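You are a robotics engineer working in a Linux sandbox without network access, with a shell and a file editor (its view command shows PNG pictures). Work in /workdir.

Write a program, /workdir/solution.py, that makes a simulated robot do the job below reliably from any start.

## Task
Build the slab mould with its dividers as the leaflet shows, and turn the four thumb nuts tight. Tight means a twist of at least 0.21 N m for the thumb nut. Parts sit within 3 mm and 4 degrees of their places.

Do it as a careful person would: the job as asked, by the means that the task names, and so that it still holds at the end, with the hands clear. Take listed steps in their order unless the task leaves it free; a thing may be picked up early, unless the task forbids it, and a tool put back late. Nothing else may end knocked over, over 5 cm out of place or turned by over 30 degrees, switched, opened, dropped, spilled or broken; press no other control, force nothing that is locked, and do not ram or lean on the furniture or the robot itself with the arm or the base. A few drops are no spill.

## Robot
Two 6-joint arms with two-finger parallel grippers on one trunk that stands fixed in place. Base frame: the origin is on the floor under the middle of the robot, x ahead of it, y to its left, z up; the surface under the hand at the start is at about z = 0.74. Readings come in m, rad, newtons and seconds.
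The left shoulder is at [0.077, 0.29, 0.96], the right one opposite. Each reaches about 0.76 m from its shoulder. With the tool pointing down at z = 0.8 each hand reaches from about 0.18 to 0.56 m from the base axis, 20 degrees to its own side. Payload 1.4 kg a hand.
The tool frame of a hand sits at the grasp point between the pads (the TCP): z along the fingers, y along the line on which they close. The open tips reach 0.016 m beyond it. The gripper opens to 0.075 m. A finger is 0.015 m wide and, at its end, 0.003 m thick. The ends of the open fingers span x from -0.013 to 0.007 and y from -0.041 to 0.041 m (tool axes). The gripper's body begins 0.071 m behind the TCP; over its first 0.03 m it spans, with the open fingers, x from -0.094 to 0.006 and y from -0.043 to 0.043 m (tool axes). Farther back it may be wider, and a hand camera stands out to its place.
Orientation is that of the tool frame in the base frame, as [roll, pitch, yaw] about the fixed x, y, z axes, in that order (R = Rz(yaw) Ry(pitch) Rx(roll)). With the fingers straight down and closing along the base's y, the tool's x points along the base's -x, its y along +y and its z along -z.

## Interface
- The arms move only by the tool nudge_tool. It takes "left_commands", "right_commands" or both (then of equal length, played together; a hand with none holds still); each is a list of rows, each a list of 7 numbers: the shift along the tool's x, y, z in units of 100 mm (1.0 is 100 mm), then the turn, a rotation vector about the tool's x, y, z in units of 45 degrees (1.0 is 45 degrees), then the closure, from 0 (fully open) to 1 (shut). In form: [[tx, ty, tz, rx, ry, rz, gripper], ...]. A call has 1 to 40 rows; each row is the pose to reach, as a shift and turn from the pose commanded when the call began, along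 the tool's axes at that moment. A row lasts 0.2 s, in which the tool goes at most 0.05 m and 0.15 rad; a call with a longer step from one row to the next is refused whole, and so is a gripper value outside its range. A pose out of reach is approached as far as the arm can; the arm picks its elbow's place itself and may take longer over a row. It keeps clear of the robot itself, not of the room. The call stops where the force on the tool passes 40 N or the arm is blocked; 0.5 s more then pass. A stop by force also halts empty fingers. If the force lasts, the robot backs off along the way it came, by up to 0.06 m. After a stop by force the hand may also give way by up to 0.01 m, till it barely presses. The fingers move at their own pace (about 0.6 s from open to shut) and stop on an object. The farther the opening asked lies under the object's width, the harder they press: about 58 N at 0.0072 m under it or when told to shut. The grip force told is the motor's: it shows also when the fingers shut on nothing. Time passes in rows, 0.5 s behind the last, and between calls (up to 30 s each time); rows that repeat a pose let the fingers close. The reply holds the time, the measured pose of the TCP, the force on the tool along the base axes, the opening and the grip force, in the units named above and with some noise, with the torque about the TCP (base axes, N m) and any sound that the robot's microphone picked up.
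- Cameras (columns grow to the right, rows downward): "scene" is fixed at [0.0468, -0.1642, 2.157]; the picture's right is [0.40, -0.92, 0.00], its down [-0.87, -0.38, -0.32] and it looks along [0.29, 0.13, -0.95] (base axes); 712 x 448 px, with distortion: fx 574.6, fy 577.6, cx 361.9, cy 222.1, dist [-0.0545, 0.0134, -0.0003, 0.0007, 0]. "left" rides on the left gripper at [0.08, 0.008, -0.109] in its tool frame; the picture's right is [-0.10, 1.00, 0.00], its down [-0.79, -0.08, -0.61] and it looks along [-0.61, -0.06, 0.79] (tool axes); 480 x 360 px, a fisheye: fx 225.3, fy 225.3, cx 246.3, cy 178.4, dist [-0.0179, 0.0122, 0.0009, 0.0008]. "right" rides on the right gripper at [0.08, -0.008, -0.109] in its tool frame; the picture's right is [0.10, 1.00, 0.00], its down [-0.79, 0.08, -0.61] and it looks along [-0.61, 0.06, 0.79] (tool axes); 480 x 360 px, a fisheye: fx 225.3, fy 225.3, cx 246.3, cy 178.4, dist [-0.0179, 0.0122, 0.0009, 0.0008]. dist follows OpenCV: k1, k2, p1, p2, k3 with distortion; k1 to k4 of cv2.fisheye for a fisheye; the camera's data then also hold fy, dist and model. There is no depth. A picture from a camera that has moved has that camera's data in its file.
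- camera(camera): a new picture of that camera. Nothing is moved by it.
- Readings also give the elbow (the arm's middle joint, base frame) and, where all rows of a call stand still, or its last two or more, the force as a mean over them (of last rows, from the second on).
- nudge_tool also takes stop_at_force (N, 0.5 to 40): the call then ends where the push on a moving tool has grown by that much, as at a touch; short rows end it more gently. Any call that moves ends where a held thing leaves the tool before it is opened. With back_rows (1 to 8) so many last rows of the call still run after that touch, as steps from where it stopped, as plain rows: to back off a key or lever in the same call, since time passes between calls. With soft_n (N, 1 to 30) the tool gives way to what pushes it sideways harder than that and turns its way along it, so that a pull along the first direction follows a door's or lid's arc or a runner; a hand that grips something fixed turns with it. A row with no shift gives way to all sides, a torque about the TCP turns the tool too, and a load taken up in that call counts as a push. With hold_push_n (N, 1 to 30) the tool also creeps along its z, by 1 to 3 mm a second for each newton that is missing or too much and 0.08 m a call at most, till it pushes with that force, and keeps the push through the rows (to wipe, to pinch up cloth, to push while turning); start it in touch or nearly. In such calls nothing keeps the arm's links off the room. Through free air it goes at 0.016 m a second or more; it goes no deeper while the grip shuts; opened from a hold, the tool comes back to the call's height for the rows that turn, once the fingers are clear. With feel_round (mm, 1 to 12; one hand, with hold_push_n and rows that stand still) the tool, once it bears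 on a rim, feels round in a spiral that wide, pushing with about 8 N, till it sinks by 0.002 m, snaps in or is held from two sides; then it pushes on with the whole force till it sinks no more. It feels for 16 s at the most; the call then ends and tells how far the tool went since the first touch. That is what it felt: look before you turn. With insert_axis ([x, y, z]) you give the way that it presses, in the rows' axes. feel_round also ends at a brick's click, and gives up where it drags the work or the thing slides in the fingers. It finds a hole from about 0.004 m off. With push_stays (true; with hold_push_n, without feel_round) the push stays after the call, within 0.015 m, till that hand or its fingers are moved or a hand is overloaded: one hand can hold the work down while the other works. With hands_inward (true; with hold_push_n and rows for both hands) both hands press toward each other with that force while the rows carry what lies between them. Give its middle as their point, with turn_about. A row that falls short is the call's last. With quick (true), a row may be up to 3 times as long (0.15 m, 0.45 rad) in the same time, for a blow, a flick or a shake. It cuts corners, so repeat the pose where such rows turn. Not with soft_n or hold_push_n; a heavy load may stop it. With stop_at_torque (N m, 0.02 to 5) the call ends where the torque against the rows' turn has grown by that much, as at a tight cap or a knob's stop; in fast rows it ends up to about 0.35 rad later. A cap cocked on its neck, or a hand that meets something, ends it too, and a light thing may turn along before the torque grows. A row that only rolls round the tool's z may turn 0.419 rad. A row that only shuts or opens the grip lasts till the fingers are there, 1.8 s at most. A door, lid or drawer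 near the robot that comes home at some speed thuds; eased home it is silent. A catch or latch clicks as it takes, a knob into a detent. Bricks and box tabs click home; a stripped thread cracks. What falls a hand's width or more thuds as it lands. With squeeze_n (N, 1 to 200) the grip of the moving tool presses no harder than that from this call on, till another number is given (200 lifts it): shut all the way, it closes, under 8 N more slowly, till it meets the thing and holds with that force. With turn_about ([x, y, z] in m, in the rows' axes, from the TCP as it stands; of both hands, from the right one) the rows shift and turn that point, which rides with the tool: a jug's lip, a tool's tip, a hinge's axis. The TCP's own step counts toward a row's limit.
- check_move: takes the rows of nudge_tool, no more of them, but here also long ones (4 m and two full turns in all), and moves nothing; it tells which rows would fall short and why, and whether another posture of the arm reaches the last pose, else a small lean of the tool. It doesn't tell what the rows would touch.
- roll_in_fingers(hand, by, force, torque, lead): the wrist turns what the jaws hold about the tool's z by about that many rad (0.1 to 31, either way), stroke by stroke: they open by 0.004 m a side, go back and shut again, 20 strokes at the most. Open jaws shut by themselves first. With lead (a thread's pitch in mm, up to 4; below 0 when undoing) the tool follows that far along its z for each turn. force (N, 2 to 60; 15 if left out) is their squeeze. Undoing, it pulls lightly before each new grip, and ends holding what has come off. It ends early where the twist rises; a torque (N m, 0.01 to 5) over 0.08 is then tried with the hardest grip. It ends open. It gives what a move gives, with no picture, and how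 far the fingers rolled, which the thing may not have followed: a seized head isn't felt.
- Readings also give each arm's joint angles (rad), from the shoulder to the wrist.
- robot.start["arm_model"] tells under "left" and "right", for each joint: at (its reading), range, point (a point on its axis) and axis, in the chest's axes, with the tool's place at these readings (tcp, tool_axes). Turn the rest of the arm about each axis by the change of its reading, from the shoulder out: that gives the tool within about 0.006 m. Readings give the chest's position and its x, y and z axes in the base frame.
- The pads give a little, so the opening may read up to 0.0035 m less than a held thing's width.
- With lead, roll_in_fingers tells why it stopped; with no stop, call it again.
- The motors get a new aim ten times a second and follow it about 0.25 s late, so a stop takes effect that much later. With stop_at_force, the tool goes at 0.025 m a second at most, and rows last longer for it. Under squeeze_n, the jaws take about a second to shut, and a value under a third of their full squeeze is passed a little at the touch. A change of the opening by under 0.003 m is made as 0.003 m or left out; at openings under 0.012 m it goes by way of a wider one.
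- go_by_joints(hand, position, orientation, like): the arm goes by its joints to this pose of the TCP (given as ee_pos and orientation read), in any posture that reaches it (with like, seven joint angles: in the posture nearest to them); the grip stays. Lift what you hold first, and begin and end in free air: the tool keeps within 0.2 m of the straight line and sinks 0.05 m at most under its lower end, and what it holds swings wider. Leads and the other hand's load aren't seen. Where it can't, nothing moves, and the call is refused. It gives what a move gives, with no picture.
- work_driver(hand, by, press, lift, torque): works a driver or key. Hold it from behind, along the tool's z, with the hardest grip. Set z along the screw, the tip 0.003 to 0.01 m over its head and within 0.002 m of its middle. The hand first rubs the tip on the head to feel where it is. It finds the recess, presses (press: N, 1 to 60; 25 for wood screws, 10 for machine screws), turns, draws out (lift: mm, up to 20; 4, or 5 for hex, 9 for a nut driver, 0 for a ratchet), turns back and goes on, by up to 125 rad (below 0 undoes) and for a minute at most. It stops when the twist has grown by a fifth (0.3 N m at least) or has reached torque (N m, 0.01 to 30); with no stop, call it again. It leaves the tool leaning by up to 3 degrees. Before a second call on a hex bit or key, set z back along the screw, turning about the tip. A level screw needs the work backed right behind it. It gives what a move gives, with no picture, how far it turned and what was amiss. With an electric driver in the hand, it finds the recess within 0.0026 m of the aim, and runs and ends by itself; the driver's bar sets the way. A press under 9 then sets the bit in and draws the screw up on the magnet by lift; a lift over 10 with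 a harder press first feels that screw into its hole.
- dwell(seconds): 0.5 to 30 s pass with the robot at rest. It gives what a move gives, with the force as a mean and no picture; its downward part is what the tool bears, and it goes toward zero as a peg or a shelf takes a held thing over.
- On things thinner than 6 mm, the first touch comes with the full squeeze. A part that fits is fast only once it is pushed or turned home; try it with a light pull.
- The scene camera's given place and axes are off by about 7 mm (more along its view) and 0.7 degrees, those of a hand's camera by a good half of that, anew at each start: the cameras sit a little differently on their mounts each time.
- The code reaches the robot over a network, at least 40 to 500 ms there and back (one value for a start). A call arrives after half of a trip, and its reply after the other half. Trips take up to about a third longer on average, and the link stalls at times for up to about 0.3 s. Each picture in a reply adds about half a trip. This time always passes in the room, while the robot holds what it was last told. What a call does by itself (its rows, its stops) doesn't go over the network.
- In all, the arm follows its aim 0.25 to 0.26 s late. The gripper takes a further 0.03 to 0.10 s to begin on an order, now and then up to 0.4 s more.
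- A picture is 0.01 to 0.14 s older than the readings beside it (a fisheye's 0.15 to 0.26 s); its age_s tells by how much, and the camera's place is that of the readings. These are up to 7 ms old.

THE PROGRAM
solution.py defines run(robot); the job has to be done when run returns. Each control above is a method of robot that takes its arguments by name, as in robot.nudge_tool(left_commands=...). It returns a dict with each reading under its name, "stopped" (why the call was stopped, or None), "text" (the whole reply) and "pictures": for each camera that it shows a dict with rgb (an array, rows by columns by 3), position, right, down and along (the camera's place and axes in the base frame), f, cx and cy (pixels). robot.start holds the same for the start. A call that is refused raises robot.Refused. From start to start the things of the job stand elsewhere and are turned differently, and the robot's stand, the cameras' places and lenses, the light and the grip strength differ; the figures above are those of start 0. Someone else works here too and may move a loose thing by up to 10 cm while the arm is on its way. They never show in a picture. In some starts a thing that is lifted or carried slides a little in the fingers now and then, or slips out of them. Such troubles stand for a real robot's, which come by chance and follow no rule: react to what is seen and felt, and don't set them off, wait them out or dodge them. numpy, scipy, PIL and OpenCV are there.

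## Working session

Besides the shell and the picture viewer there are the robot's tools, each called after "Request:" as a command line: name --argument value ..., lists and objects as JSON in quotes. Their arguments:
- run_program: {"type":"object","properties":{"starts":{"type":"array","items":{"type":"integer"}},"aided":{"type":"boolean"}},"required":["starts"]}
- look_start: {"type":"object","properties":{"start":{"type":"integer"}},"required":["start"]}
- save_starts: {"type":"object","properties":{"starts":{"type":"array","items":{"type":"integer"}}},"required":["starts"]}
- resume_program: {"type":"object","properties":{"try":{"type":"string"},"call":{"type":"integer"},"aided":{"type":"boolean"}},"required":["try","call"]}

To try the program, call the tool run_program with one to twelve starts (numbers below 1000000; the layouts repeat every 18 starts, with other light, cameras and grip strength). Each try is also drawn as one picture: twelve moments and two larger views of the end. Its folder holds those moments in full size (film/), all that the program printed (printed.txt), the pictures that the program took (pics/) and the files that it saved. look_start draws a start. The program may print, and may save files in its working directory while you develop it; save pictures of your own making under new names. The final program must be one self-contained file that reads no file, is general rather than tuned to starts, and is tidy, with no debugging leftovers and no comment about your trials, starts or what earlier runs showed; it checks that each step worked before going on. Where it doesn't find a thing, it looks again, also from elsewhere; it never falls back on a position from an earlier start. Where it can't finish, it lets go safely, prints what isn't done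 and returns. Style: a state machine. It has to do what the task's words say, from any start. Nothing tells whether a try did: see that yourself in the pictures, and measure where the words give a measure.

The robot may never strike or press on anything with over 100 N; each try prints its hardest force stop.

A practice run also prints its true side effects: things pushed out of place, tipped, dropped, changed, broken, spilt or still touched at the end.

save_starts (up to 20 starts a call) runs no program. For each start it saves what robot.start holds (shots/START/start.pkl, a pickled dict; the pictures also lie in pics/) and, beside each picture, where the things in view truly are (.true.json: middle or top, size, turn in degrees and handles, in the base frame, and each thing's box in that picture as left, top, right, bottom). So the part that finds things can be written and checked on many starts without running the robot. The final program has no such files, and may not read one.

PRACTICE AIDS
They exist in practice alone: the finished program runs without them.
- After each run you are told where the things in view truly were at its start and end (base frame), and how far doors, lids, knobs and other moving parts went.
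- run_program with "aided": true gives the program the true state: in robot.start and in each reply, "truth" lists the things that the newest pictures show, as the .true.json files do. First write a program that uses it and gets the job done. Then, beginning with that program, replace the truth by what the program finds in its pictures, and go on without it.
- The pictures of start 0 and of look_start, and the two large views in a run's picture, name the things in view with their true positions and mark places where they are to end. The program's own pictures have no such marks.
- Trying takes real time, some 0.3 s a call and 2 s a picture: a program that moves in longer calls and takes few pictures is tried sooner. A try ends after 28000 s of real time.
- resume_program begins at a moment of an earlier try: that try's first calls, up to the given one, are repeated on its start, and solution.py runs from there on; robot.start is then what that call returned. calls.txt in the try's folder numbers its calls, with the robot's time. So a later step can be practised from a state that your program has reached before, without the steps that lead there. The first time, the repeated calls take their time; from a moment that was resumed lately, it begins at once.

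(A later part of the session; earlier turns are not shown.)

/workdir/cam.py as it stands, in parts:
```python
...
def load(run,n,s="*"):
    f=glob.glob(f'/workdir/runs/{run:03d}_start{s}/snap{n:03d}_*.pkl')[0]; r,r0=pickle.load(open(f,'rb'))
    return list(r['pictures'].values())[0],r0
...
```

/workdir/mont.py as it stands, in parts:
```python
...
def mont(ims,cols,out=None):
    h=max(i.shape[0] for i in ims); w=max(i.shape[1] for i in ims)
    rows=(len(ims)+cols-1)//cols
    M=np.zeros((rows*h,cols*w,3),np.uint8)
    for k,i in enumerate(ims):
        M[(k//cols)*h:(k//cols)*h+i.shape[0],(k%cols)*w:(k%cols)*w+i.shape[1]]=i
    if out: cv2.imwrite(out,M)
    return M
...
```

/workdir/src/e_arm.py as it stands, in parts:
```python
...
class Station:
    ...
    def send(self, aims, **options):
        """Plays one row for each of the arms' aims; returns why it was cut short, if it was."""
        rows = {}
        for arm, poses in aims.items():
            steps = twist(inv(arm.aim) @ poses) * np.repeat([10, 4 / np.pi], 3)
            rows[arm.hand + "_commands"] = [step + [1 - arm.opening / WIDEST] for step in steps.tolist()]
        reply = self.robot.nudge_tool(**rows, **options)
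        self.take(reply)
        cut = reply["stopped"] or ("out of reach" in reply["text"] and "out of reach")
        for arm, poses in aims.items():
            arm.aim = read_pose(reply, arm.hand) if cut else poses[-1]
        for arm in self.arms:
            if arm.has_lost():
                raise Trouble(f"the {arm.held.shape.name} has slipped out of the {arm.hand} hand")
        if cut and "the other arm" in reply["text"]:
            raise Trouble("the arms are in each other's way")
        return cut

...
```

Request:
run_program --starts '[224,225,226,227,228,229]'

```text
start 224: the program ran to its end; ended at 1820 s after 957 calls; force stops 0; side effects: none; picture: runs/040_start224/film.png
truly, at the start (base frame, m): slab mould base middle [0.551, -0.114, 0.784], turned -87.0 degrees; grooved end wall middle [0.582, 0.127, 0.762], turned -64.0 degrees; side wall middle [0.452, -0.392, 0.768], turned -95.0 degrees; long divider middle [0.542, -0.4, 0.768], turned -95.0 degrees; clamp bar middle [0.686, -0.119, 0.746], turned -93.0 degrees; grooved end wall middle [0.792, 0.201, 0.762], turned 17.0 degrees; side wall middle [0.497, -0.396, 0.768], turned -95.0 degrees; long divider middle [0.587, -0.404, 0.768], turned -95.0 degrees; clamp bar middle [0.728, -0.1, 0.746], turned -90.0 degrees; short divider middle [0.432, 0.206, 0.768], turned 2.0 degrees; short divider middle [0.433, 0.166, 0.768], turned 2.0 degrees; short divider middle [0.434, 0.126, 0.768], turned 2.0 degrees; short divider middle [0.435, 0.086, 0.768], turned 2.0 degrees; thumb nut middle [0.413, -0.247, 0.748], turned -173.0 degrees; thumb nut middle [0.392, -0.074, 0.748], turned -67.0 degrees; thumb nut middle [0.382, -0.33, 0.748], turned -67.0 degrees
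truly, at the end (base frame, m): slab mould base middle [0.444, -0.083, 0.784], turned -89.0 degrees; grooved end wall middle [0.443, 0.027, 0.778], turned 1.0 degrees; side wall middle [0.37, -0.083, 0.778], turned 91.0 degrees; long divider middle [0.421, -0.083, 0.778], turned 91.0 degrees; clamp bar middle [0.518, -0.081, 0.807], turned -89.0 degrees; grooved end wall middle [0.446, -0.193, 0.778], turned -179.0 degrees; side wall middle [0.519, -0.081, 0.778], turned 91.0 degrees; long divider middle [0.469, -0.082, 0.778], turned 91.0 degrees; clamp bar middle [0.371, -0.084, 0.807], turned -89.0 degrees; short divider middle [0.444, -0.023, 0.778], turned 1.0 degrees; short divider middle [0.445, -0.062, 0.778], turned 1.0 degrees; short divider middle [0.445, -0.102, 0.778], turned 1.0 degrees; short divider middle [0.446, -0.143, 0.778], turned 1.0 degrees; thumb nut middle [0.516, 0.03, 0.821], turned 156.0 degrees; thumb nut middle [0.368, 0.028, 0.821], turned -137.0 degrees; thumb nut middle [0.52, -0.194, 0.821], turned -36.0 degrees
pick: the thumb nut is not where it was
The mould is built and its four thumb nuts are tight.
Twist felt on the thumb nuts, in N m: [0.47, 0.49, 0.46, 0.46]

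start 225: the program ran to its end; ended at 1644 s after 868 calls; force stops 0; side effects: none; picture: runs/040_start225/film.png
truly, at the start (base frame, m): slab mould base middle [0.498, -0.059, 0.784], turned -96.0 degrees; grooved end wall middle [0.55, 0.196, 0.762], turned -87.0 degrees; side wall middle [0.48, -0.311, 0.768], turned -115.0 degrees; long divider middle [0.562, -0.348, 0.768], turned -115.0 degrees; clamp bar middle [0.63, -0.05, 0.746], turned -90.0 degrees; grooved end wall middle [0.62, 0.204, 0.762], turned -87.0 degrees; side wall middle [0.521, -0.33, 0.768], turned -115.0 degrees; long divider middle [0.603, -0.367, 0.768], turned -115.0 degrees; clamp bar middle [0.678, -0.05, 0.746], turned -90.0 degrees; short divider middle [0.45, 0.247, 0.768], turned -20.0 degrees; short divider middle [0.436, 0.209, 0.768], turned -20.0 degrees; short divider middle [0.423, 0.171, 0.768], turned -20.0 degrees; short divider middle [0.409, 0.134, 0.768], turned -20.0 degrees; thumb nut middle [0.351, 0.007, 0.748], turned 46.0 degrees; thumb nut middle [0.324, -0.1, 0.748], turned -87.0 degrees; thumb nut middle [0.341, -0.055, 0.748], turned -93.0 degrees
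truly, at the end (base frame, m): slab mould base middle [0.399, -0.049, 0.784], turned -88.0 degrees; grooved end wall middle [0.395, 0.061, 0.778], turned 2.0 degrees; side wall middle [0.326, -0.051, 0.778], turned -88.0 degrees; long divider middle [0.376, -0.049, 0.778], turned -88.0 degrees; clamp bar middle [0.473, -0.045, 0.807], turned -88.0 degrees; grooved end wall middle [0.405, -0.159, 0.778], turned -178.0 degrees; side wall middle [0.474, -0.046, 0.778], turned -88.0 degrees; long divider middle [0.424, -0.048, 0.778], turned 92.0 degrees; clamp bar middle [0.326, -0.051, 0.807], turned -88.0 degrees; short divider middle [0.398, 0.011, 0.778], turned 2.0 degrees; short divider middle [0.399, -0.028, 0.778], turned 2.0 degrees; short divider middle [0.401, -0.068, 0.778], turned 2.0 degrees; short divider middle [0.402, -0.109, 0.778], turned 2.0 degrees; thumb nut middle [0.468, 0.066, 0.821], turned 20.0 degrees; thumb nut middle [0.478, -0.158, 0.821], turned -156.0 degrees; thumb nut middle [0.33, -0.164, 0.821], turned -22.0 degrees
The mould is built and its four thumb nuts are tight.
Twist felt on the thumb nuts, in N m: [0.46, 0.47, 0.46, 0.46]

start 226: the program ran to its end; ended at 1541 s after 871 calls; force stops 0; side effects: none; picture: runs/040_start226/film.png
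truly, at the start (base frame, m): slab mould base middle [0.486, -0.046, 0.784], turned -87.0 degrees; grooved end wall middle [0.509, 0.201, 0.762], turned -97.0 degrees; side wall middle [0.428, -0.311, 0.768], turned -86.0 degrees; long divider middle [0.518, -0.304, 0.768], turned -86.0 degrees; clamp bar middle [0.638, -0.053, 0.746], turned -90.0 degrees; grooved end wall middle [0.708, 0.215, 0.762], turned 173.0 degrees; side wall middle [0.473, -0.308, 0.768], turned -86.0 degrees; long divider middle [0.563, -0.301, 0.768], turned -86.0 degrees; clamp bar middle [0.678, -0.05, 0.746], turned -90.0 degrees; short divider middle [0.395, 0.261, 0.768], turned 1.0 degrees; short divider middle [0.396, 0.221, 0.768], turned 1.0 degrees; short divider middle [0.396, 0.181, 0.768], turned 1.0 degrees; short divider middle [0.397, 0.141, 0.768], turned 1.0 degrees; thumb nut middle [0.345, -0.06, 0.748], turned 108.0 degrees; thumb nut middle [0.323, -0.124, 0.748], turned -117.0 degrees; thumb nut middle [0.671, -0.215, 0.748], turned 88.0 degrees
truly, at the end (base frame, m): slab mould base middle [0.403, -0.045, 0.784], turned -86.0 degrees; grooved end wall middle [0.396, 0.065, 0.778], turned 4.0 degrees; side wall middle [0.329, -0.049, 0.778], turned 94.0 degrees; long divider middle [0.379, -0.047, 0.778], turned 94.0 degrees; clamp bar middle [0.477, -0.04, 0.807], turned -86.0 degrees; grooved end wall middle [0.41, -0.155, 0.778], turned -176.0 degrees; side wall middle [0.477, -0.039, 0.778], turned 94.0 degrees; long divider middle [0.427, -0.044, 0.778], turned -86.0 degrees; clamp bar middle [0.329, -0.049, 0.807], turned -86.0 degrees; short divider middle [0.399, 0.015, 0.778], turned 4.0 degrees; short divider middle [0.402, -0.025, 0.778], turned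 4.0 degrees; short divider middle [0.404, -0.066, 0.778], turned 4.0 degrees; short divider middle [0.406, -0.105, 0.778], turned 4.0 degrees; thumb nut middle [0.337, -0.161, 0.821], turned 95.0 degrees; thumb nut middle [0.323, 0.063, 0.821], turned 16.0 degrees; thumb nut middle [0.47, 0.072, 0.821], turned -8.0 degrees
pick: the thumb nut is not where it was
pick: the end wall has slipped out of the left hand
The mould is built and its four thumb nuts are tight.
Twist felt on the thumb nuts, in N m: [0.51, 0.46, 0.5, 0.45]

start 227: the program ran to its end; ended at 1377 s after 789 calls; force stops 0; side effects: none; picture: runs/040_start227/film.png
truly, at the start (base frame, m): slab mould base middle [0.417, 0.088, 0.784], turned -92.0 degrees; grooved end wall middle [0.525, 0.35, 0.762], turned 69.0 degrees; side wall middle [0.32, -0.197, 0.768], turned -91.0 degrees; long divider middle [0.41, -0.2, 0.768], turned -91.0 degrees; clamp bar middle [0.556, 0.089, 0.746], turned -92.0 degrees; grooved end wall middle [0.601, 0.352, 0.762], turned 94.0 degrees; side wall middle [0.365, -0.198, 0.768], turned -91.0 degrees; long divider middle [0.455, -0.201, 0.768], turned -91.0 degrees; clamp bar middle [0.605, 0.11, 0.746], turned -92.0 degrees; short divider middle [0.375, 0.404, 0.768], turned -3.0 degrees; short divider middle [0.373, 0.364, 0.768], turned -3.0 degrees; short divider middle [0.37, 0.324, 0.768], turned -3.0 degrees; short divider middle [0.368, 0.284, 0.768], turned -3.0 degrees; thumb nut middle [0.27, 0.205, 0.748], turned -141.0 degrees; thumb nut middle [0.278, -0.096, 0.748], turned 39.0 degrees; thumb nut middle [0.268, 0.372, 0.748], turned 179.0 degrees
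truly, at the end (base frame, m): slab mould base middle [0.39, 0.064, 0.784], turned -90.0 degrees; grooved end wall middle [0.391, 0.174, 0.778], turned 0.0 degrees; side wall middle [0.316, 0.065, 0.778], turned -90.0 degrees; long divider middle [0.367, 0.064, 0.778], turned -90.0 degrees; clamp bar middle [0.317, 0.063, 0.807], turned 90.0 degrees; grooved end wall middle [0.391, -0.046, 0.778], turned 180.0 degrees; side wall middle [0.465, 0.064, 0.778], turned -90.0 degrees; long divider middle [0.415, 0.065, 0.778], turned -90.0 degrees; clamp bar middle [0.464, 0.063, 0.807], turned -90.0 degrees; short divider middle [0.391, 0.125, 0.778], turned 1.0 degrees; short divider middle [0.391, 0.085, 0.778], turned 1.0 degrees; short divider middle [0.391, 0.045, 0.778], turned 1.0 degrees; short divider middle [0.391, 0.005, 0.778], turned 1.0 degrees; thumb nut middle [0.464, 0.176, 0.821], turned -30.0 degrees; thumb nut middle [0.316, -0.048, 0.821], turned 56.0 degrees; thumb nut middle [0.316, 0.176, 0.821], turned -31.0 degrees
pick: the hand has met something
The mould is built and its four thumb nuts are tight.
Twist felt on the thumb nuts, in N m: [0.47, 0.45, 0.52, 0.46]

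start 228: the program ran to its end; ended at 1989 s after 1080 calls; force stops 0; side effects: sl nut3 on the floor; picture: runs/040_start228/film.png
truly, at the start (base frame, m): slab mould base middle [0.507, -0.114, 0.784], turned -90.0 degrees; grooved end wall middle [0.556, 0.137, 0.762], turned -83.0 degrees; side wall middle [0.416, -0.377, 0.768], turned -91.0 degrees; long divider middle [0.506, -0.378, 0.768], turned -91.0 degrees; clamp bar middle [0.639, -0.104, 0.746], turned -89.0 degrees; grooved end wall middle [0.653, 0.136, 0.762], turned -100.0 degrees; side wall middle [0.461, -0.377, 0.768], turned -91.0 degrees; long divider middle [0.551, -0.378, 0.768], turned -91.0 degrees; clamp bar middle [0.678, -0.1, 0.746], turned -90.0 degrees; short divider middle [0.424, 0.216, 0.768], turned 0.0 degrees; short divider middle [0.424, 0.176, 0.768], turned 0.0 degrees; short divider middle [0.424, 0.136, 0.768], turned 0.0 degrees; short divider middle [0.424, 0.096, 0.768], turned 0.0 degrees; thumb nut middle [0.365, -0.075, 0.748], turned -151.0 degrees; thumb nut middle [0.333, -0.14, 0.748], turned -12.0 degrees; thumb nut middle [0.346, -0.203, 0.748], turned -23.0 degrees
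truly, at the end (base frame, m): slab mould base middle [0.398, -0.076, 0.784], turned -90.0 degrees; grooved end wall middle [0.399, 0.034, 0.778], turned 0.0 degrees; side wall middle [0.324, -0.075, 0.778], turned 90.0 degrees; long divider middle [0.375, -0.076, 0.778], turned 90.0 degrees; clamp bar middle [0.472, -0.076, 0.807], turned -90.0 degrees; grooved end wall middle [0.399, -0.186, 0.778], turned 180.0 degrees; side wall middle [0.473, -0.076, 0.778], turned 90.0 degrees; long divider middle [0.423, -0.076, 0.778], turned -90.0 degrees; clamp bar middle [0.325, -0.077, 0.807], turned -90.0 degrees; short divider middle [0.399, -0.016, 0.778], turned 0.0 degrees; short divider middle [0.399, -0.056, 0.778], turned 0.0 degrees; short divider middle [0.399, -0.096, 0.778], turned 0.0 degrees; short divider middle [0.399, -0.136, 0.778], turned 0.0 degrees; thumb nut middle [0.472, -0.188, 0.821], turned 15.0 degrees; thumb nut middle [0.324, 0.036, 0.821], turned 77.0 degrees; thumb nut middle [0.324, -0.188, 0.821], turned 146.0 degrees
pick: the thumb nut is not where it was
screw: the thumb nut is not between the fingers
pick: the thumb nut is not where it was
find: the thumb nut is not in sight
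plan: no hand can take the thumb nut
pick: the thumb nut is not where it was
find: the thumb nut is not in sight
find: the thumb nut is not in sight
plan: no hand can take the thumb nut
pick: the thumb nut is not where it was
plan: no hand can take the thumb nut
plan: no hand can take the thumb nut
plan: no hand can take the thumb nut
plan: no hand can take the thumb nut
Not done: 1 x thumb nut not fitted, 1 x thumb nut not tight
Twist felt on the thumb nuts, in N m: [0.47, 0.5, 0.45]

start 229: the program ran to its end; ended at 1464 s after 800 calls; force stops 0; side effects: none; picture: runs/040_start229/film.png
truly, at the start (base frame, m): slab mould base middle [0.453, -0.007, 0.784], turned -88.0 degrees; grooved end wall middle [0.498, 0.25, 0.762], turned -90.0 degrees; side wall middle [0.351, -0.303, 0.768], turned -87.0 degrees; long divider middle [0.44, -0.297, 0.768], turned -87.0 degrees; clamp bar middle [0.582, -0.006, 0.746], turned -87.0 degrees; grooved end wall middle [0.576, 0.245, 0.762], turned -81.0 degrees; side wall middle [0.395, -0.3, 0.768], turned -87.0 degrees; long divider middle [0.485, -0.295, 0.768], turned -87.0 degrees; clamp bar middle [0.628, 0.0, 0.746], turned -90.0 degrees; short divider middle [0.348, 0.284, 0.768], turned -5.0 degrees; short divider middle [0.345, 0.244, 0.768], turned -5.0 degrees; short divider middle [0.341, 0.204, 0.768], turned -5.0 degrees; short divider middle [0.338, 0.164, 0.768], turned -5.0 degrees; thumb nut middle [0.452, 0.318, 0.748], turned -92.0 degrees; thumb nut middle [0.273, -0.008, 0.748], turned -25.0 degrees; thumb nut middle [0.296, -0.224, 0.748], turned -173.0 degrees
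truly, at the end (base frame, m): slab mould base middle [0.414, -0.005, 0.784], turned -88.0 degrees; grooved end wall middle [0.409, 0.105, 0.778], turned 2.0 degrees; side wall middle [0.339, -0.007, 0.778], turned 92.0 degrees; long divider middle [0.389, -0.007, 0.778], turned 92.0 degrees; clamp bar middle [0.488, -0.001, 0.807], turned -88.0 degrees; grooved end wall middle [0.417, -0.115, 0.778], turned -178.0 degrees; side wall middle [0.487, -0.001, 0.778], turned 92.0 degrees; long divider middle [0.437, -0.005, 0.778], turned 92.0 degrees; clamp bar middle [0.34, -0.007, 0.807], turned -88.0 degrees; short divider middle [0.411, 0.055, 0.778], turned 2.0 degrees; short divider middle [0.412, 0.015, 0.778], turned 2.0 degrees; short divider middle [0.414, -0.025, 0.778], turned 2.0 degrees; short divider middle [0.415, -0.066, 0.778], turned 2.0 degrees; thumb nut middle [0.483, 0.11, 0.821], turned -120.0 degrees; thumb nut middle [0.335, 0.104, 0.821], turned -29.0 degrees; thumb nut middle [0.344, -0.12, 0.821], turned 157.0 degrees
The mould is built and its four thumb nuts are tight.
Twist felt on the thumb nuts, in N m: [0.47, 0.45, 0.52, 0.47]
```

```bash
cd /workdir && ls runs/040_start228/pics | wc -l && ls runs/040_start228/pics | tail -150 | tr '\n' ' ' && ls runs/040_start228/film && awk 'NR>700' runs/040_start228/calls.txt | tr '\n' ';' | sed 's/nudge_tool/n/g; s/camera/C/g; s/ s / /g'
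```

```text
614
593_left.json 593_left.png 594_right.json 594_right.png 597_right.json 597_right.png 599_right.json 599_right.png 604_right.json 604_right.png 606_right.json 606_right.png 608_right.json 608_right.png 616_left.json 616_left.png 617_right.json 617_right.png 620_right.json 620_right.png 622_right.json 622_right.png 685_right.json 685_right.png 687_right.json 687_right.png 693_right.json 693_right.png 695_right.json 695_right.png 698_right.json 698_right.png 707_left.json 707_left.png 708_right.json 708_right.png 711_right.json 711_right.png 713_right.json 713_right.png 782_right.json 782_right.png 784_right.json 784_right.png 790_right.json 790_right.png 793_right.json 793_right.png 796_right.json 796_right.png 802_left.json 802_left.png 803_right.json 803_right.png 806_left.json 806_left.png 808_left.json 808_left.png 876_right.json 876_right.png 878_right.json 878_right.png 882_right.json 882_right.png 886_right.json 886_right.png 889_right.json 889_right.png 895_right.json 895_right.png 898_right.json 898_right.png 904_left.json 904_left.png 905_right.json 905_right.png 908_left.json 908_left.png 910_left.json 910_left.png 919_left.json 919_left.png 921_left.json 921_left.png 924_right.json 924_right.png 926_scene.json 926_scene.png 928_left.json 928_left.png 934_left.json 934_left.png 937_right.json 937_right.png 939_scene.json 939_scene.png 941_left.json 941_left.png 943_left.json 943_left.png 945_left.json 945_left.png 947_right.json 947_right.png 949_right.json 949_right.png 951_right.json 951_right.png 952_scene.json 952_scene.png 957_left.json 957_left.png 960_right.json 960_right.png 962_scene.json 962_scene.png 964_left.json 964_left.png 966_left.json 966_left.png 968_left.json 968_left.png 970_right.json 970_right.png 972_right.json 972_right.png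 974_right.json 974_right.png 975_scene.json 975_scene.png 980_left.json 980_left.png 983_right.json 983_right.png 985_scene.json 985_scene.png 987_left.json 987_left.png 989_left.json 989_left.png 991_left.json 991_left.png 993_right.json 993_right.png 995_right.json 995_right.png 997_right.json 997_right.png 998_scene.json 998_scene.png 00_0s.png
01_82s.png
02_177s.png
03_436s.png
04_719s.png
05_987s.png
06_1355s.png
07_1598s.png
08_1739s.png
09_1839s.png
10_1925s.png
11_1989s.png
701 1168.9 n;702 1171.3 n;703 1173.4 n;704 1174.6 n;705 1176.1 n;706 1177.5 n;707 1179.0 n;708 1180.4 n;709 1181.9 n;710 1183.3 n;711 1184.8 n;712 1186.2 n;713 1187.7 n;714 1189.1 n;715 1190.6 n;716 1192.0 n;717 1193.5 n;718 1194.9 n;719 1196.4 n;720 1197.8 n;721 1199.3 n;722 1200.8 n;723 1202.0 n;724 1203.1 n;725 1204.6 n;726 1208.8 n;727 1208.9 C;728 1210.7 n;729 1210.9 C;730 1213.0 n;731 1213.8 n;732 1215.4 n;733 1217.6 n;734 1217.8 C;735 1223.3 n;736 1229.4 n;737 1229.5 C;738 1230.9 n;739 1231.8 n;740 1231.9 C;741 1233.4 n;742 1235.5 n;743 1236.3 n;744 1237.4 n;745 1238.7 n;746 1238.8 C;747 1239.0 C;748 1245.5 n;749 1249.5 n;750 1249.6 C;751 1251.2 n;752 1251.3 C;753 1253.3 n;754 1256.2 n;755 1260.6 n;756 1261.7 n;757 1266.1 n;758 1268.8 n;759 1273.2 n;760 1274.2 n;761 1278.7 n;762 1281.5 n;763 1286.0 n;764 1287.0 n;765 1291.5 n;766 1294.3 n;767 1298.8 n;768 1299.8 n;769 1304.3 n;770 1307.1 n;771 1311.6 n;772 1312.6 n;773 1317.1 n;774 1319.9 n;775 1324.4 n;776 1325.4 n;777 1329.9 n;778 1332.7 n;779 1337.2 n;780 1338.2 n;781 1342.7 n;782 1345.5 n;783 1350.0 n;784 1351.0 n;785 1355.5 n;786 1358.5 n;787 1363.0 n;788 1364.0 n;789 1368.5 n;790 1371.3 n;791 1373.9 n;792 1374.9 n;793 1377.2 n;794 1379.6 n;795 1381.2 n;796 1382.6 n;797 1384.1 n;798 1385.5 n;799 1387.0 n;800 1388.4 n;801 1389.9 n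;802 1391.3 n;803 1392.8 n;804 1394.2 n;805 1395.7 n;806 1397.1 n;807 1398.6 n;808 1400.0 n;809 1401.5 n;810 1402.9 n;811 1404.4 n;812 1405.8 n;813 1407.3 n;814 1408.5 n;815 1409.6 n;816 1411.0 n;817 1415.0 n;818 1415.1 C;819 1416.8 n;820 1416.9 C;821 1418.8 n;822 1419.9 n;823 1421.7 n;824 1421.9 C;825 1425.5 n;826 1429.5 n;827 1429.6 C;828 1430.9 n;829 1431.8 n;830 1431.9 C;831 1433.2 n;832 1435.5 n;833 1436.3 n;834 1437.8 n;835 1439.9 n;836 1440.0 C;837 1441.3 n;838 1442.2 n;839 1442.3 C;840 1443.7 n;841 1445.8 n;842 1446.7 n;843 1447.7 n;844 1449.0 n;845 1449.1 C;846 1449.3 C;847 1454.8 n;848 1458.5 n;849 1458.7 C;850 1460.5 n;851 1460.7 C;852 1462.6 n;853 1467.4 n;854 1468.2 n;855 1469.3 n;856 1470.4 n;857 1472.2 n;858 1475.7 n;859 1479.7 n;860 1479.8 C;861 1483.3 n;862 1483.5 C;863 1488.2 n;864 1492.3 n;865 1492.4 C;866 1496.5 n;867 1496.6 C;868 1502.4 n;869 1502.5 C;870 1504.8 n;871 1505.9 n;872 1508.3 n;873 1511.0 n;874 1515.5 n;875 1515.6 C;876 1520.2 n;877 1524.1 n;878 1524.2 C;879 1528.5 n;880 1528.6 C;881 1534.0 n;882 1534.1 C;883 1536.9 n;884 1537.1 C;885 1540.1 n;886 1540.2 C;887 1543.2 n;888 1543.3 C;889 1546.1 n;890 1546.2 C;891 1549.2 n;892 1549.3 C;893 1549.6 C;894 1557.4 n;895 1558.9 n;896 1560.4 n;897 1564.3 n;898 1564.4 C;899 1568.5 n;900 1572.6 n;901 1572.7 C;902 1577.0 n;903 1577.1 C;904 1582.0 n;905 1582.2 C;906 1584.9 n;907 1585.1 C;908 1588.0 n;909 1588.2 C;910 1591.1 n;911 1591.3 C;912 1594.1 n;913 1594.2 C;914 1597.2 n;915 1597.4 C;916 1597.6 C;917 1606.5 n;918 1608.2 n;919 1610.2 n;920 1614.6 n;921 1614.8 C;922 1619.4 n;923 1622.9 n;924 1623.0 C;925 1626.9 n;926 1627.1 C;927 1632.8 n;928 1632.9 C;929 1635.7 n;930 1635.9 C;931 1639.3 n;932 1639.4 C;933 1642.4 n;934 1642.5 C;935 1645.6 n;936 1645.7 C;937 1648.5 n;938 1648.7 C;939 1648.9 C;940 1660.7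 n;941 1660.8 C;942 1661.8 n;943 1663.5 n;944 1666.0 n;945 1668.8 n;946 1671.6 n;947 1671.7 C;948 1674.5 n;949 1679.5 n;950 1679.6 C;951 1684.6 n;952 1684.7 C;953 1690.4 n;954 1690.6 C;955 1693.4 n;956 1693.5 C;957 1696.3 n;958 1696.5 C;959 1699.7 n;960 1699.8 C;961 1702.8 n;962 1703.0 C;963 1705.8 n;964 1705.9 C;965 1706.2 C;966 1715.6 n;967 1717.5 n;968 1719.4 n;969 1724.2 n;970 1724.3 C;971 1729.1 n;972 1733.8 n;973 1733.9 C;974 1738.6 n;975 1738.7 C;976 1744.1 n;977 1744.2 C;978 1746.9 n;979 1747.0 C;980 1750.0 n;981 1750.2 C;982 1753.2 n;983 1753.3 C;984 1756.1 n;985 1756.2 C;986 1759.1 n;987 1759.2 C;988 1759.4 C;989 1768.9 n;990 1770.8 n;991 1772.5 n;992 1775.7 n;993 1775.8 C;994 1779.0 n;995 1783.4 n;996 1783.5 C;997 1788.1 n;998 1788.2 C;999 1793.6 n;1000 1793.7 C;1001 1796.5 n;1002 1796.7 C;1003 1799.9 n;1004 1800.0 C;1005 1803.2 n;1006 1803.3 C;1007 1806.1 n;1008 1806.3 C;1009 1808.9 n;1010 1809.0 C;1011 1809.2 C;1012 1817.4 n;1013 1818.8 n;1014 1820.7 n;1015 1825.0 n;1016 1825.2 C;1017 1829.7 n;1018 1834.1 n;1019 1834.2 C;1020 1838.8 n;1021 1838.9 C;1022 1845.3 n;1023 1845.4 C;1024 1846.5 n;1025 1847.6 n;1026 1850.0 n;1027 1854.3 n;1028 1858.7 n;1029 1858.8 C;1030 1863.5 n;1031 1867.0 n;1032 1867.1 C;1033 1870.8 n;1034 1870.9 C;1035 1874.8 n;1036 1875.8 n;1037 1876.9 n;1038 1881.7 n;1039 1881.8 C;1040 1887.0 n;1041 1892.9 n;1042 1893.1 C;1043 1898.8 n;1044 1898.9 C;1045 1906.5 n;1046 1907.6 n;1047 1908.7 n;1048 1912.2 n;1049 1912.4 C;1050 1916.2 n;1051 1920.4 n;1052 1920.5 C;1053 1924.9 n;1054 1925.0 C;1055 1930.7 n;1056 1930.8 C;1057 1933.9 n;1058 1934.0 C;1059 1937.2 n;1060 1937.4 C;1061 1940.6 n;1062 1940.8 C;1063 1943.6 n;1064 1943.7 C;1065 1946.4 n;1066 1946.5 C;1067 1946.8 C;1068 1959.2 n;1069 1960.7 n;1070 1962.4 n;1071 1969.1 n;1072 1969.2 C;1073 1976.2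 n;1074 1979.7 n;1075 1979.8 C;1076 1983.4 n;1077 1983.6 C;1078 1987.2 n;1079 1988.3 n;1080 1989.4 n;
```

View /workdir/runs/040_start228/film.png

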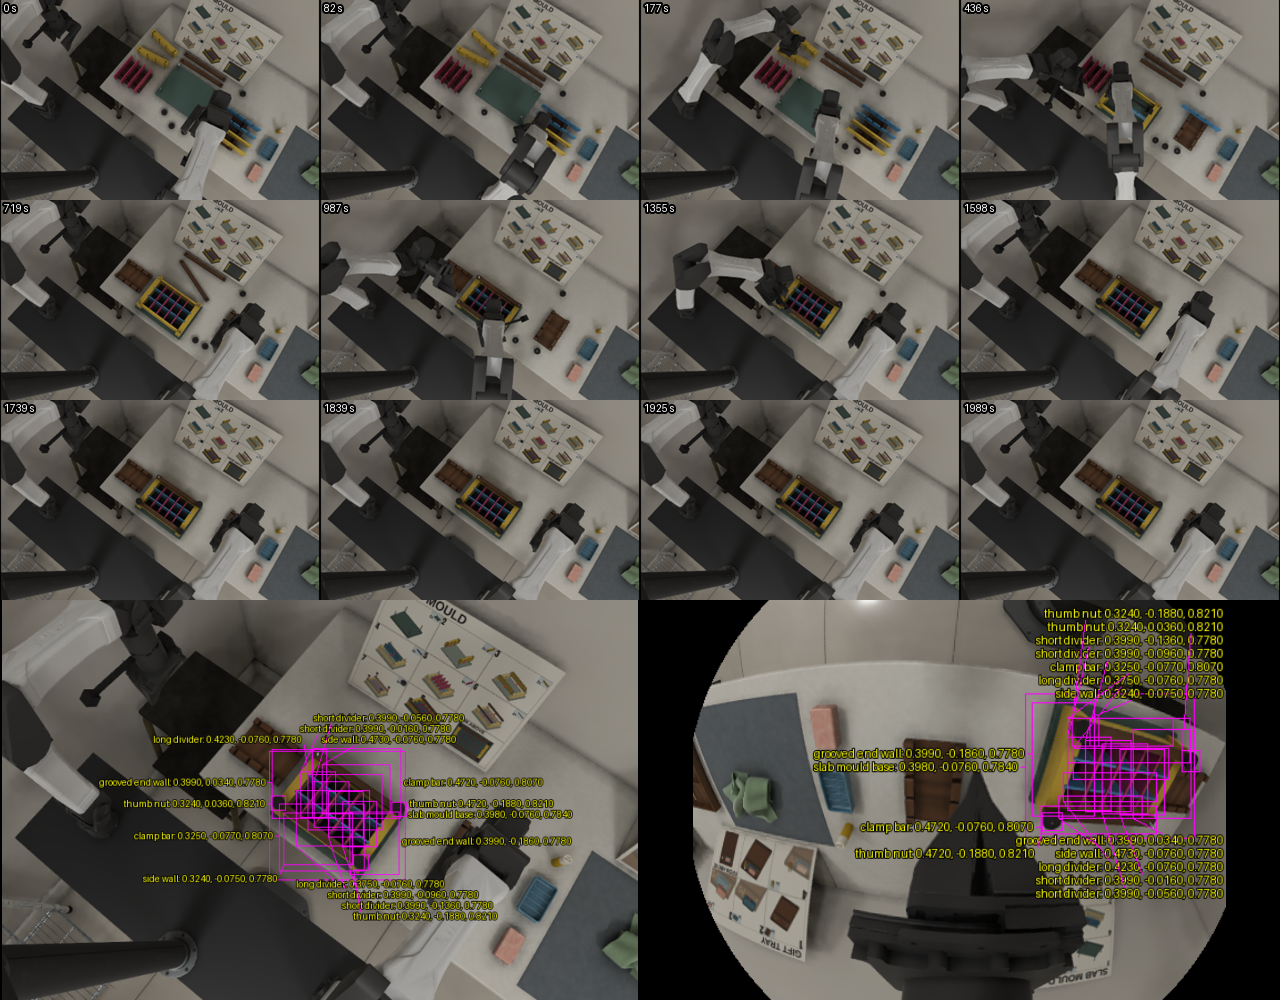

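```bash
cd /workdir && wc -l src/* && cat src/h_*.py | sed -n 1,420p
```

```text
   119 src/a_geo.py
   166 src/b_shapes.py
   346 src/c_vision.py
   103 src/d_kin.py
   350 src/e_arm.py
   307 src/f_find.py
   439 src/g_plan.py
   392 src/h_hand.py
   296 src/i_job.py
  2518 total
# ---------------------------------------------------------------- handling parts

# Where each hand looks from at first: place, yaw, pitch and opening.
SURVEY = [(0.36, 0.10, 0.99, -10, 20, WIDEST), (0.48, 0.27, 0.97, 0, 30, 0.04), (0.32, 0.33, 0.99, 0, 0, 0.0)]
IN_HAND = sigma((2, 0.2, 2), (0.3, 1.5, 0.3))
CREEP = sigma((1, 0.03, 1), (0.05, 0.7, 0.05))
SET_DOWN = sigma((3, 3, 0.3), (0.2, 0.2, 2))
SEATED = 0.0028
DIP = 0.007
AMPLE_TORQUE = 0.45


def between_pads(T):
    """The tool pose that a grasp asks for, in the tool's frame, once the pads have squared the part up."""
    for _ in range(3):
        T = frame(turn=np.cross(T[:3, 1], Y)) @ T
    return slide(Y, -T[1, 3]) @ T


def upright(T, level):
    return planar(T[0, 3], T[1, 3], level, yaw_of(T))


class Handler(Planner):
    """Takes things, watches them in the hand and sets them in their places."""

    def __init__(self, robot):
        super().__init__(robot)
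        self.facing_evidence = {}

    # ------------------------------------------------------------ looking for things

    def survey_views(self):
        views = []
        for arm in self.arms:
            for x, y, z, yaw, pitch, opening in SURVEY:
                pose = planar(x, y * arm.side, z, yaw * arm.side * DEG) @ spin(Y, -pitch * DEG) @ DOWN
                pose = pose @ untwist(self.random.uniform(-1, 1, 6) * sigma(20, 10) * min(self.restlessness, 1))
                arm.opening = 0 if arm.held else opening
                self.travel(arm, within_limits(arm.posture(pose)))
                views.append(self.kept(self.photograph(arm, gauge=arm.opening > 0)))
        return views + [self.kept(self.photograph())]

    def face(self, arm, points, **options):
        """Takes an empty hand to where its camera sees the points."""
        arm.opening = 0
        self.travel(arm, self.viewpoint(arm, points, **options))

    def search(self, thing):
        """Finds a thing that has moved or fallen: round its last place first, then all over the table."""
        last, family = thing.world(), self.family(thing)
        self.facing_evidence.pop(thing, None)
        locate = self.locate_part if thing.shape in SEATS else self.locate
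        points = apply(upright(last, TABLE), np.stack(grid([-0.1, 0, 0.1], [-0.1, 0, 0.1], [0.03]), 1))
        views = []
        for arm in self.arms:
            if not arm.held:
                self.face(arm, points, nearest=0.22, unlike=views)
                views.append(self.photograph(arm))
                self.observe(views[-1:], skip=family)
                self.kept(views[-1])
                self.travel(arm, self.home(arm))
        if not locate(thing, views + [self.kept(self.photograph())], around(last, 0.27), 0.66):
            views += self.survey_views()
            self.observe(views, within=3, skip=family)
            if not locate(thing, views, WORK_AREA, max(0.6 - 0.05 * self.restlessness, 0.45)):
                raise Trouble(f"the {thing.shape.name} is not in sight")

    def search_in_hand(self, arm):
        """Finds how a part has slid between the pads."""
        part, other = arm.held, self.other(arm)
        self.face(other, apply(part.world(), part.shape.filling(1)), facing=arm.T[:3, 1])
        views = [self.photograph(each) for each in self.arms]
        x, z, turn = grid(np.linspace(-0.02, 0.02, 11), np.linspace(-0.02, 0.02, 11), np.linspace(-60, 60, 31) * DEG)
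        poses = slide(X, x) @ slide(Z, z) @ spin(Y, turn) @ part.T
        known = [thing for thing in self.things if thing is not part]
        merit = sum(Clues(view, part.shape, known).merit(arm.T @ poses) for view in views)
        if not self.try_places(part, views, [(T, as_seen_from(T, 2 * IN_HAND)) for T in poses[np.argsort(-merit)[:4]]]):
            raise Trouble(f"the {part.shape.name} is not seen in the hand")

    def doubt(self, thing, times):
        """Allows for the thing to have shifted a little."""
        whole = thing.chain()[-1]
        if whole in self.arms:
            self.belief.loosen(thing, times * as_seen_from(thing.T, CREEP))
        else:
            self.belief.loosen(whole, times * self.lying_doubt(whole))
        if whole.shape in RACK_LOADS:
            self.belief.loosen(thing, IN_RACK)

    def behold(self, things, arms, times=1):
        """Looks at things, and searches wider for those that are not quite where they were."""
        views = [self.photograph(arm) for arm in arms]
        for reaches in (NEAR_SEARCH, WIDE_SEARCH):
            for thing in things:
                self.doubt(thing, times)
            seen = self.observe(views, reaches=reaches)
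            if set(seen) & set(self.family(self.base)):
                seen += [thing for thing in things if self.base in thing.chain()]
            seen += [arm.held for arm in self.arms if arm.held and arm.held.shape is NUT]
            for wall in things:
                if wall in seen and wall.shape is END_WALL and wall.is_loose():
                    self.check_facing(wall, views)
            things, times = [thing for thing in things if thing not in seen], 6
            if not things:
                return
        self.missing += things
        raise Trouble(f"the {things[0].shape.name} is not where it was")

    def check_facing(self, wall, views):
        """Makes sure which side of an end wall has the grooves, by all the close views of it since it was found."""
        evidence = min(self.facing_evidence.get(wall, 0), 60)
        for yaw, sign in ((0, 1), (np.pi, -1)):
            with supposing(wall, wall.T @ spin(Z, yaw)):
                fit = self.belief.fit([(view, wall) for view in views], self.things, reaches=(4, 3, 2.5))
            evidence += sign * (2 * fit.details[wall] - fit.all_details[wall])
        note("  facing", evidence)  #dbg
        self.facing_evidence[wall] = evidence
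        if evidence < -12:
            wall.T, self.facing_evidence[wall] = wall.T @ spin(Z, np.pi), -evidence
            raise Trouble("the end wall faces the other way")

    # ------------------------------------------------------------ taking and letting go

    def come_down(self, arm, thing, pose, opening, lift=LIFT, way=Z):
        """Brings the hand to a pose in the thing's frame, looking at the thing as it comes."""
        def short_by(distance):
            return thing.world() @ slide(way, distance) @ pose

        def step_to(distance):
            self.behold([thing], [arm])
            return not self.straight(arm, short_by(distance), stride=0.01, stop_at_force=GUARD_FORCE)

        arm.opening = opening
        self.travel(arm, arm.posture(short_by(lift)))
        if not (step_to(0.62 * lift) and step_to(0) and self.settle(arm, short_by(0), 1.5 * MM, 2)):
            self.bumps.append(short_by(0))
            raise Trouble("the hand has met something")

    def shut_on(self, grasps, squeeze=200):
        self.grip([grasp.arm for grasp in grasps], 0, squeeze)
        note("gripped", [round(grasp.arm.width / MM, 1) for grasp in grasps])  #dbg
        for grasp in grasps:
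            if not -min(3.6 * MM, grasp.span / 2) < grasp.arm.width - grasp.span < 3 * MM:
                self.missing.append(grasp.thing)
                raise Trouble(f"the {grasp.thing.shape.name} is not between the fingers")

    def take_hold(self, grasp):
        """Shuts the hand on a part; a thin one that lies flat is felt for and held gently."""
        arm, thing = grasp.arm, grasp.thing
        by_edges = grasp.span > 0.04
        if by_edges:
            self.straight(arm, thing.world() @ slide(grasp.way, -0.002) @ grasp.reach, stride=0.002, stop_at_force=6)
        self.shut_on([grasp], 30 if by_edges else 200)
        thing.T = between_pads(inv(arm.T) @ thing.world() @ grasp.reach) @ inv(grasp.hold)
        thing.parent, arm.held, arm.span = arm, thing, arm.width
        self.belief.loosen(thing, as_seen_from(thing.T, IN_HAND), keep=0)

    def pick_up(self, grasp):
        arm, thing = grasp.arm, grasp.thing
        self.make_way(arm, *(thing.world() @ slide(grasp.way, [0, LIFT]) @ grasp.reach))
        self.come_down(arm, thing, grasp.reach, grasp.opening, LIFT, grasp.way)
        self.take_hold(grasp)
        self.rise(arm, 0.07)
        self.behold([thing], [arm])

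    def hand_over(self, grasp):
        taker, giver, part = grasp.arm, self.other(grasp.arm), grasp.thing
        self.travel(taker, self.home(taker))
        self.travel(giver, giver.posture(grasp.place @ inv(part.T)))
        self.come_down(taker, part, grasp.reach, grasp.opening, HAND_OVER_LIFT)
        self.take_hold(grasp)
        giver.held = None
        self.grip([giver], giver.span + 0.02)
        self.rise(giver, 0.06, -giver.T[:3, 2])
        self.travel(giver, self.home(giver))
        self.behold([part], [taker], 2)

    def bring(self, arm, pose, tolerance=0.7 * MM, tries=3):
        """Brings the held part to a pose; returns whether its way was free."""
        return self.settle(arm, pose @ inv(arm.held.T), tolerance, tries)

    def lower(self, arm, pose, force=14, stride=0.005, turn=0.04):
        """Takes the held part toward a pose till it meets resistance; returns how far above that it has stayed."""
        self.straight(arm, pose @ inv(arm.held.T), stride=stride, turn=turn, stop_at_force=force)
        return self.misfit(arm.held, pose)[:, 2].mean()

    def misfit(self, part, pose):
        """How far the part's corners lie from where they would at the pose."""
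        corners = NUT_HEAD[None] if part.shape is NUT else part.shape.filling(1)
        return apply(part.world(), corners) - apply(pose, corners)

    def let_go(self, arm, parent, lift=LIFT):
        part = arm.held
        self.relax([arm])
        part.attach(parent)
        arm.held = None
        self.grip([arm], arm.span + 0.014)
        self.rise(arm, lift)

    def set_down(self, arm, place):
        """Stands the held part on the table or on the plate."""
        part = arm.held
        self.make_way(arm, place @ inv(part.T))
        self.travel(arm, arm.posture(raised(place, 0.03) @ inv(part.T)))
        self.behold([part], [arm])
        self.bring(arm, raised(place, 0.008), 1.5 * MM, 2)
        self.lower(arm, raised(place, -0.002), force=8)
        self.let_go(arm, None)
        part.T = upright(part.T, place[2, 3])
        self.belief.loosen(part, SET_DOWN, keep=0)
        self.behold([part], [arm])

    def lay_down(self, arm):
        """Puts the held part on a free spot, just as it is tilted."""
        def lowest():
            return apply(part.world(), part.shape.filling(1))[:, 2].min()

        part = arm.held
        place = self.choose_place(arm, self.spots(part, 0.04) @ inv(upright(part.world(), lowest())) @ part.world(), 0.03)
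        if place is not None:
            self.travel(arm, arm.posture(raised(place, 0.03) @ inv(part.T)))
        self.lower(arm, raised(part.world(), TABLE - lowest()), force=8)
        self.let_go(arm, None)
        self.missing.insert(0, part)

    def back_off(self, arm):
        """Takes a hand up and, if it holds no part, home."""
        if not arm.held and arm.opening < arm.width - 2 * MM:
            self.grip([arm], min(arm.width + 0.013, WIDEST))
        if arm.T[2, 3] < TABLE + 0.15:
            self.rise(arm, TABLE + 0.15 - arm.T[2, 3])
        if not arm.held:
            self.travel(arm, self.home(arm), False)

    # ------------------------------------------------------------ bringing things within reach

    def drag(self, thing, grasps, goal):
        """Slides a thing over the table by its handles."""
        first, arms = grasps[0], [grasp.arm for grasp in grasps]
        self.make_way(first.arm, first.thing.world() @ first.reach, first.place @ first.hold)
        for grasp in grasps:
            self.come_down(grasp.arm, grasp.thing, grasp.reach, grasp.opening)
        self.shut_on(grasps)
        holds = {arm: inv(thing.T) @ arm.T for arm in arms}
        for _ in range(2):
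            self.follow({arm: self.line(arm, goal @ holds[arm]) for arm in arms}, stride=0.008, turn=0.03)
            note("dragged", [(arm.lag() / MM).round(1) for arm in arms], [self.reply[arm.hand + "_wrist_force"] for arm in arms])  #dbg
        self.relax(arms)
        thing.T = upright(between(*(arm.T @ inv(holds[arm]) for arm in (arms[0], arms[-1])), 0.5), TABLE)
        if thing.shape in RACK_LOADS:
            self.belief.loosen(first.thing, 3 * IN_RACK)
        self.grip(arms, first.opening)
        self.follow({arm: self.line(arm, raised(arm.T, LIFT)) for arm in arms}, stride=0.02)
        self.behold([first.thing], arms, 4)

    def hook(self, part, arm, sweep, outcome):
        self.make_way(arm, *(part.T @ sweep), raised(part.T @ sweep[-1], 0.04))
        self.come_down(arm, part, sweep[0], 0, 0.03, part.T[2, :3])
        self.straight(arm, *(part.T @ sweep[1:]), stride=0.008, turn=0.04)
        self.rise(arm, 0.04)
        part.T = outcome
        self.missing.append(part)

    # ------------------------------------------------------------ building

    def insert(self, arm, seat, end):
        """Lowers the held part into its seat, with the other hand's camera looking on; returns whether it went in."""
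        part, other = arm.held, self.other(arm)
        shape, entry = part.shape, ENTRY[part.shape]

        def over(height, shift=0.0, dip=0.0):
            return self.base.world() @ seat @ frame((shift * end, 0, height), (0, end * dip / shape.high[0], 0))

        tools, cameras = np.array([over(HOVER[shape]), over(entry), over(0)]) @ inv(part.T), [arm]
        if shape is NUT:
            self.make_way(arm, *tools)
        self.travel(arm, arm.posture(tools[0]))
        if shape is not NUT:
            self.face(other, apply(over(entry + 0.008), shape.filling(1)), busy=arm.posture(tools), facing=over(0)[:3, 1])
            cameras.append(other)
        self.behold([part, self.base], cameras)
        self.bring(arm, over(entry + 0.01), tries=2)
        self.behold([part], cameras)
        if shape in (END_WALL, BAR, NUT):
            entered = self.thread(arm, over, entry)
        else:
            entered = self.slot(arm, over, entry, cameras)
        if entered and shape is not NUT:
            entered = self.press_home(arm, over(0), cameras)
        if entered:
            self.let_go(arm, self.base, 0.012 if shape is NUT else LIFT)
        else:
            self.relax([arm])
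            self.rise(arm, over(HOVER[shape])[2, 3] - part.world()[2, 3])
        return entered

    def thread(self, arm, over, entry):
        """Starts a part with holes on its studs."""
        self.bring(arm, over(entry + 0.002), 1 * MM)
        short = self.lower(arm, over(entry - 0.009), force=9, stride=0.002)
        note("threaded", round(short / MM, 1), (twist(inv(over(entry - 0.009)) @ arm.held.world()) / sigma(1, 1)).round(1), (arm.lag() / MM).round(1), self.reply[arm.hand + "_wrist_force"])  #dbg
        return short < 0.005

    def slot(self, arm, over, entry, cameras):
        """Starts a wall or divider: one end dips in and is pushed against its stop, which lets the other end follow."""
        self.bring(arm, over(entry + DIP + 0.002, -0.002, DIP))
        if self.lower(arm, over(entry - 0.001, -0.002, DIP), force=9, stride=0.003) > 0.005:
            return False
        self.bring(arm, over(entry - 0.001, 0.003, DIP))
        note("pushed", (twist(inv(over(entry - 0.001, 0, DIP)) @ arm.held.world()) / sigma(1, 1)).round(1), (arm.lag() / MM).round(1), self.reply[arm.hand + "_wrist_force"])  #dbg
        self.lower(arm, over(entry - 0.01, 0.0015), force=9, stride=0.002, turn=0.015)
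        self.behold([arm.held], cameras, 3)
        note("slotted", (twist(inv(over(entry - 0.01)) @ arm.held.world()) / sigma(1, 1)).round(1), (arm.lag() / MM).round(1), self.reply[arm.hand + "_wrist_force"])  #dbg
        return self.misfit(arm.held, over(0))[:, 2].max() < entry - 0.003

    def press_home(self, arm, pose, cameras):
        """Lowers a part that has been started all the way; where it sticks, the hand eases off and looks."""
        for _ in range(3):
            self.relax([arm])
            short = self.lower(arm, raised(pose, -0.002)) - 0.002
            note("lowered", round(short / MM, 1), (twist(inv(pose) @ arm.held.world()) / sigma(1, 1)).round(1), (arm.lag() / MM).round(1), self.reply[arm.hand + "_wrist_force"])  #dbg
            if short > 0.0015:
                self.behold([arm.held], cameras, 3)
            if self.misfit(arm.held, pose)[:, 2].max() < SEATED:
                return True
        return False

    # ------------------------------------------------------------ the thumb nuts

    def twist_felt(self, arm):
        return self.reply[arm.hand + "_ft_torque"][2]

    def reach_for_nut(self, nut):
        """Brings an open hand round a nut on its stud; returns the arm and the postures of a stroke."""
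        arm, stroke = self.choose_strokes(nut)
        arm.opening = NUT_OPENING
        if norm(arm.T[:2, 3] - nut.world()[:2, 3]) < 0.02:
            self.rise(arm, 0.02)
        self.make_way(arm, *(self.base.world() @ stroke[::6]))
        self.come_down(arm, nut, inv(nut.T) @ stroke[0], NUT_OPENING, 0.025)
        return arm, self.base.world() @ stroke

    def roll(self, arm, poses, **options):
        return self.follow({arm: arm.posture(poses)}, stride=0.02, turn=0.36, quick=True, **options)

    def roll_back(self, arm, stroke, reached):
        """Turns the open hand back to the start of the stroke, well clear of the bar on its way."""
        self.roll(arm, raised(stroke[reached::-1], 0.007 * ramp(np.arange(reached, -1, -1), 0, 16)))

    def grip_nut(self, arm, nut, squeeze):
        self.grip([arm], 0, squeeze)
        if abs(arm.width - thickness(NUT)) > 4 * MM:
            self.missing.append(nut)
            raise Trouble("the thumb nut is not between the fingers")

    def screw_down(self, nut):
        """Runs the nut down with a light grip, then tightens it with a firm one; returns the twist that it took."""
        arm, stroke = self.reach_for_nut(nut)
        turned = 0
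        while turned < 9 * 2 * np.pi:
            self.grip_nut(arm, nut, 14)
            cut = self.roll(arm, raised(stroke, -1.5 * MM), stop_at_torque=0.12)
            reached = np.argmin(norm(arm.posture(stroke) - arm.q))
            turned += reached * 5 * DEG
            felt = self.twist_felt(arm)
            note("stroke", round(turned / 2 / np.pi, 2), cut and "cut", felt, ((arm.aimed() - arm.q) * 1e3).round())  #dbg
            self.grip([arm], NUT_OPENING)
            self.roll_back(arm, stroke, reached)
            if cut or felt > 0.15:
                felt = self.tighten(arm, nut, stroke)
                if felt >= AMPLE_TORQUE:
                    self.rise(arm, 0.03)
                    return felt
        raise Trouble("the thumb nut does not get tight")

    def tighten(self, arm, nut, stroke):
        """Turns on in small steps until the twist is ample; returns the twist felt."""
        first = max(len(stroke) // 2 - 6, 0)
        self.roll(arm, stroke[:first + 1])
        self.grip_nut(arm, nut, 200)
        angle = felt = 0
        while felt < AMPLE_TORQUE and angle < min(60, 5 * len(stroke[first + 1:])) * DEG:
            angle += (4 if felt < 0.2 else 2) * DEG
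            self.follow({arm: arm.posture(between(stroke[first], stroke[first + 1], angle / (5 * DEG)))[None]}, stride=0.01, rest=3)
            felt = self.twist_felt(arm)
            note("  tighten", round(angle / DEG, 1), felt, ((arm.aimed() - arm.q) * 1e3).round(), round(yaw_of(arm.T) / DEG, 1), self.reply[arm.hand + "_wrist_force"])  #dbg
        self.relax([arm])
        self.grip([arm], NUT_OPENING)
        if felt < AMPLE_TORQUE:
            self.roll_back(arm, stroke, first)
        return felt
```

```bash
cd /workdir && cat mont.py && python3 - <<'E'
import cv2,json,numpy as np
from mont import mont
ims=[]
for n in "876_right 878_right 882_right 886_right 889_right 895_right 898_right 904_left 905_right 908_left 910_left 919_left".split():
    im=cv2.imread(f'runs/040_start228/pics/{n}.png'); j=json.load(open(f'runs/040_start228/pics/{n}.json'))
    print(n,np.round(j['position'],3),np.round(j['along'],2))
    im=((im/255.)**0.6*255).astype('u1'); cv2.putText(im,n,(5,20),0,0.6,(0,255,255),2); ims.append(im)
cv2.imwrite('v/a.png',mont(ims,3))
E
```

```text
import sys,cv2,numpy as np
def mont(ims,cols,out=None):
    h=max(i.shape[0] for i in ims); w=max(i.shape[1] for i in ims)
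    rows=(len(ims)+cols-1)//cols
    M=np.zeros((rows*h,cols*w,3),np.uint8)
    for k,i in enumerate(ims):
        M[(k//cols)*h:(k//cols)*h+i.shape[0],(k%cols)*w:(k%cols)*w+i.shape[1]]=i
    if out: cv2.imwrite(out,M)
    return M
if __name__=='__main__':
    out,cols,scale=sys.argv[1],int(sys.argv[2]),float(sys.argv[3])
    ims=[]
    for f in sys.argv[4:]:
        i=cv2.imread(f); i=cv2.resize(i,None,fx=scale,fy=scale,interpolation=cv2.INTER_CUBIC if scale>1 else cv2.INTER_AREA)
        cv2.putText(i,f[-28:],(3,12),0,0.4,(0,255,255),1); ims.append(i)
    mont(ims,cols,out)
876_right [ 0.538 -0.343  0.833] [ 0.96  0.11 -0.26]
878_right [ 0.535 -0.343  0.815] [ 0.96  0.11 -0.26]
882_right [ 0.537 -0.342  0.855] [ 0.96  0.11 -0.26]
886_right [ 0.367 -0.046  0.898] [ 0.79  0.56 -0.26]
889_right [ 0.368 -0.043  0.887] [ 0.8   0.55 -0.25]
895_right [ 0.366 -0.043  0.897] [ 0.8   0.55 -0.25]
898_right [ 0.369 -0.042  0.888] [ 0.8   0.54 -0.25]
904_left [0.232 0.338 1.101] [ 0.58 -0.06 -0.81]
905_right [ 0.372 -0.04   0.878] [ 0.81  0.55 -0.22]
908_left [0.367 0.029 0.944] [ 0.79  0.07 -0.61]
910_left [0.37  0.026 0.934] [ 0.79  0.07 -0.61]
919_left [0.372 0.151 0.94 ] [ 0.19 -0.86 -0.47]
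```

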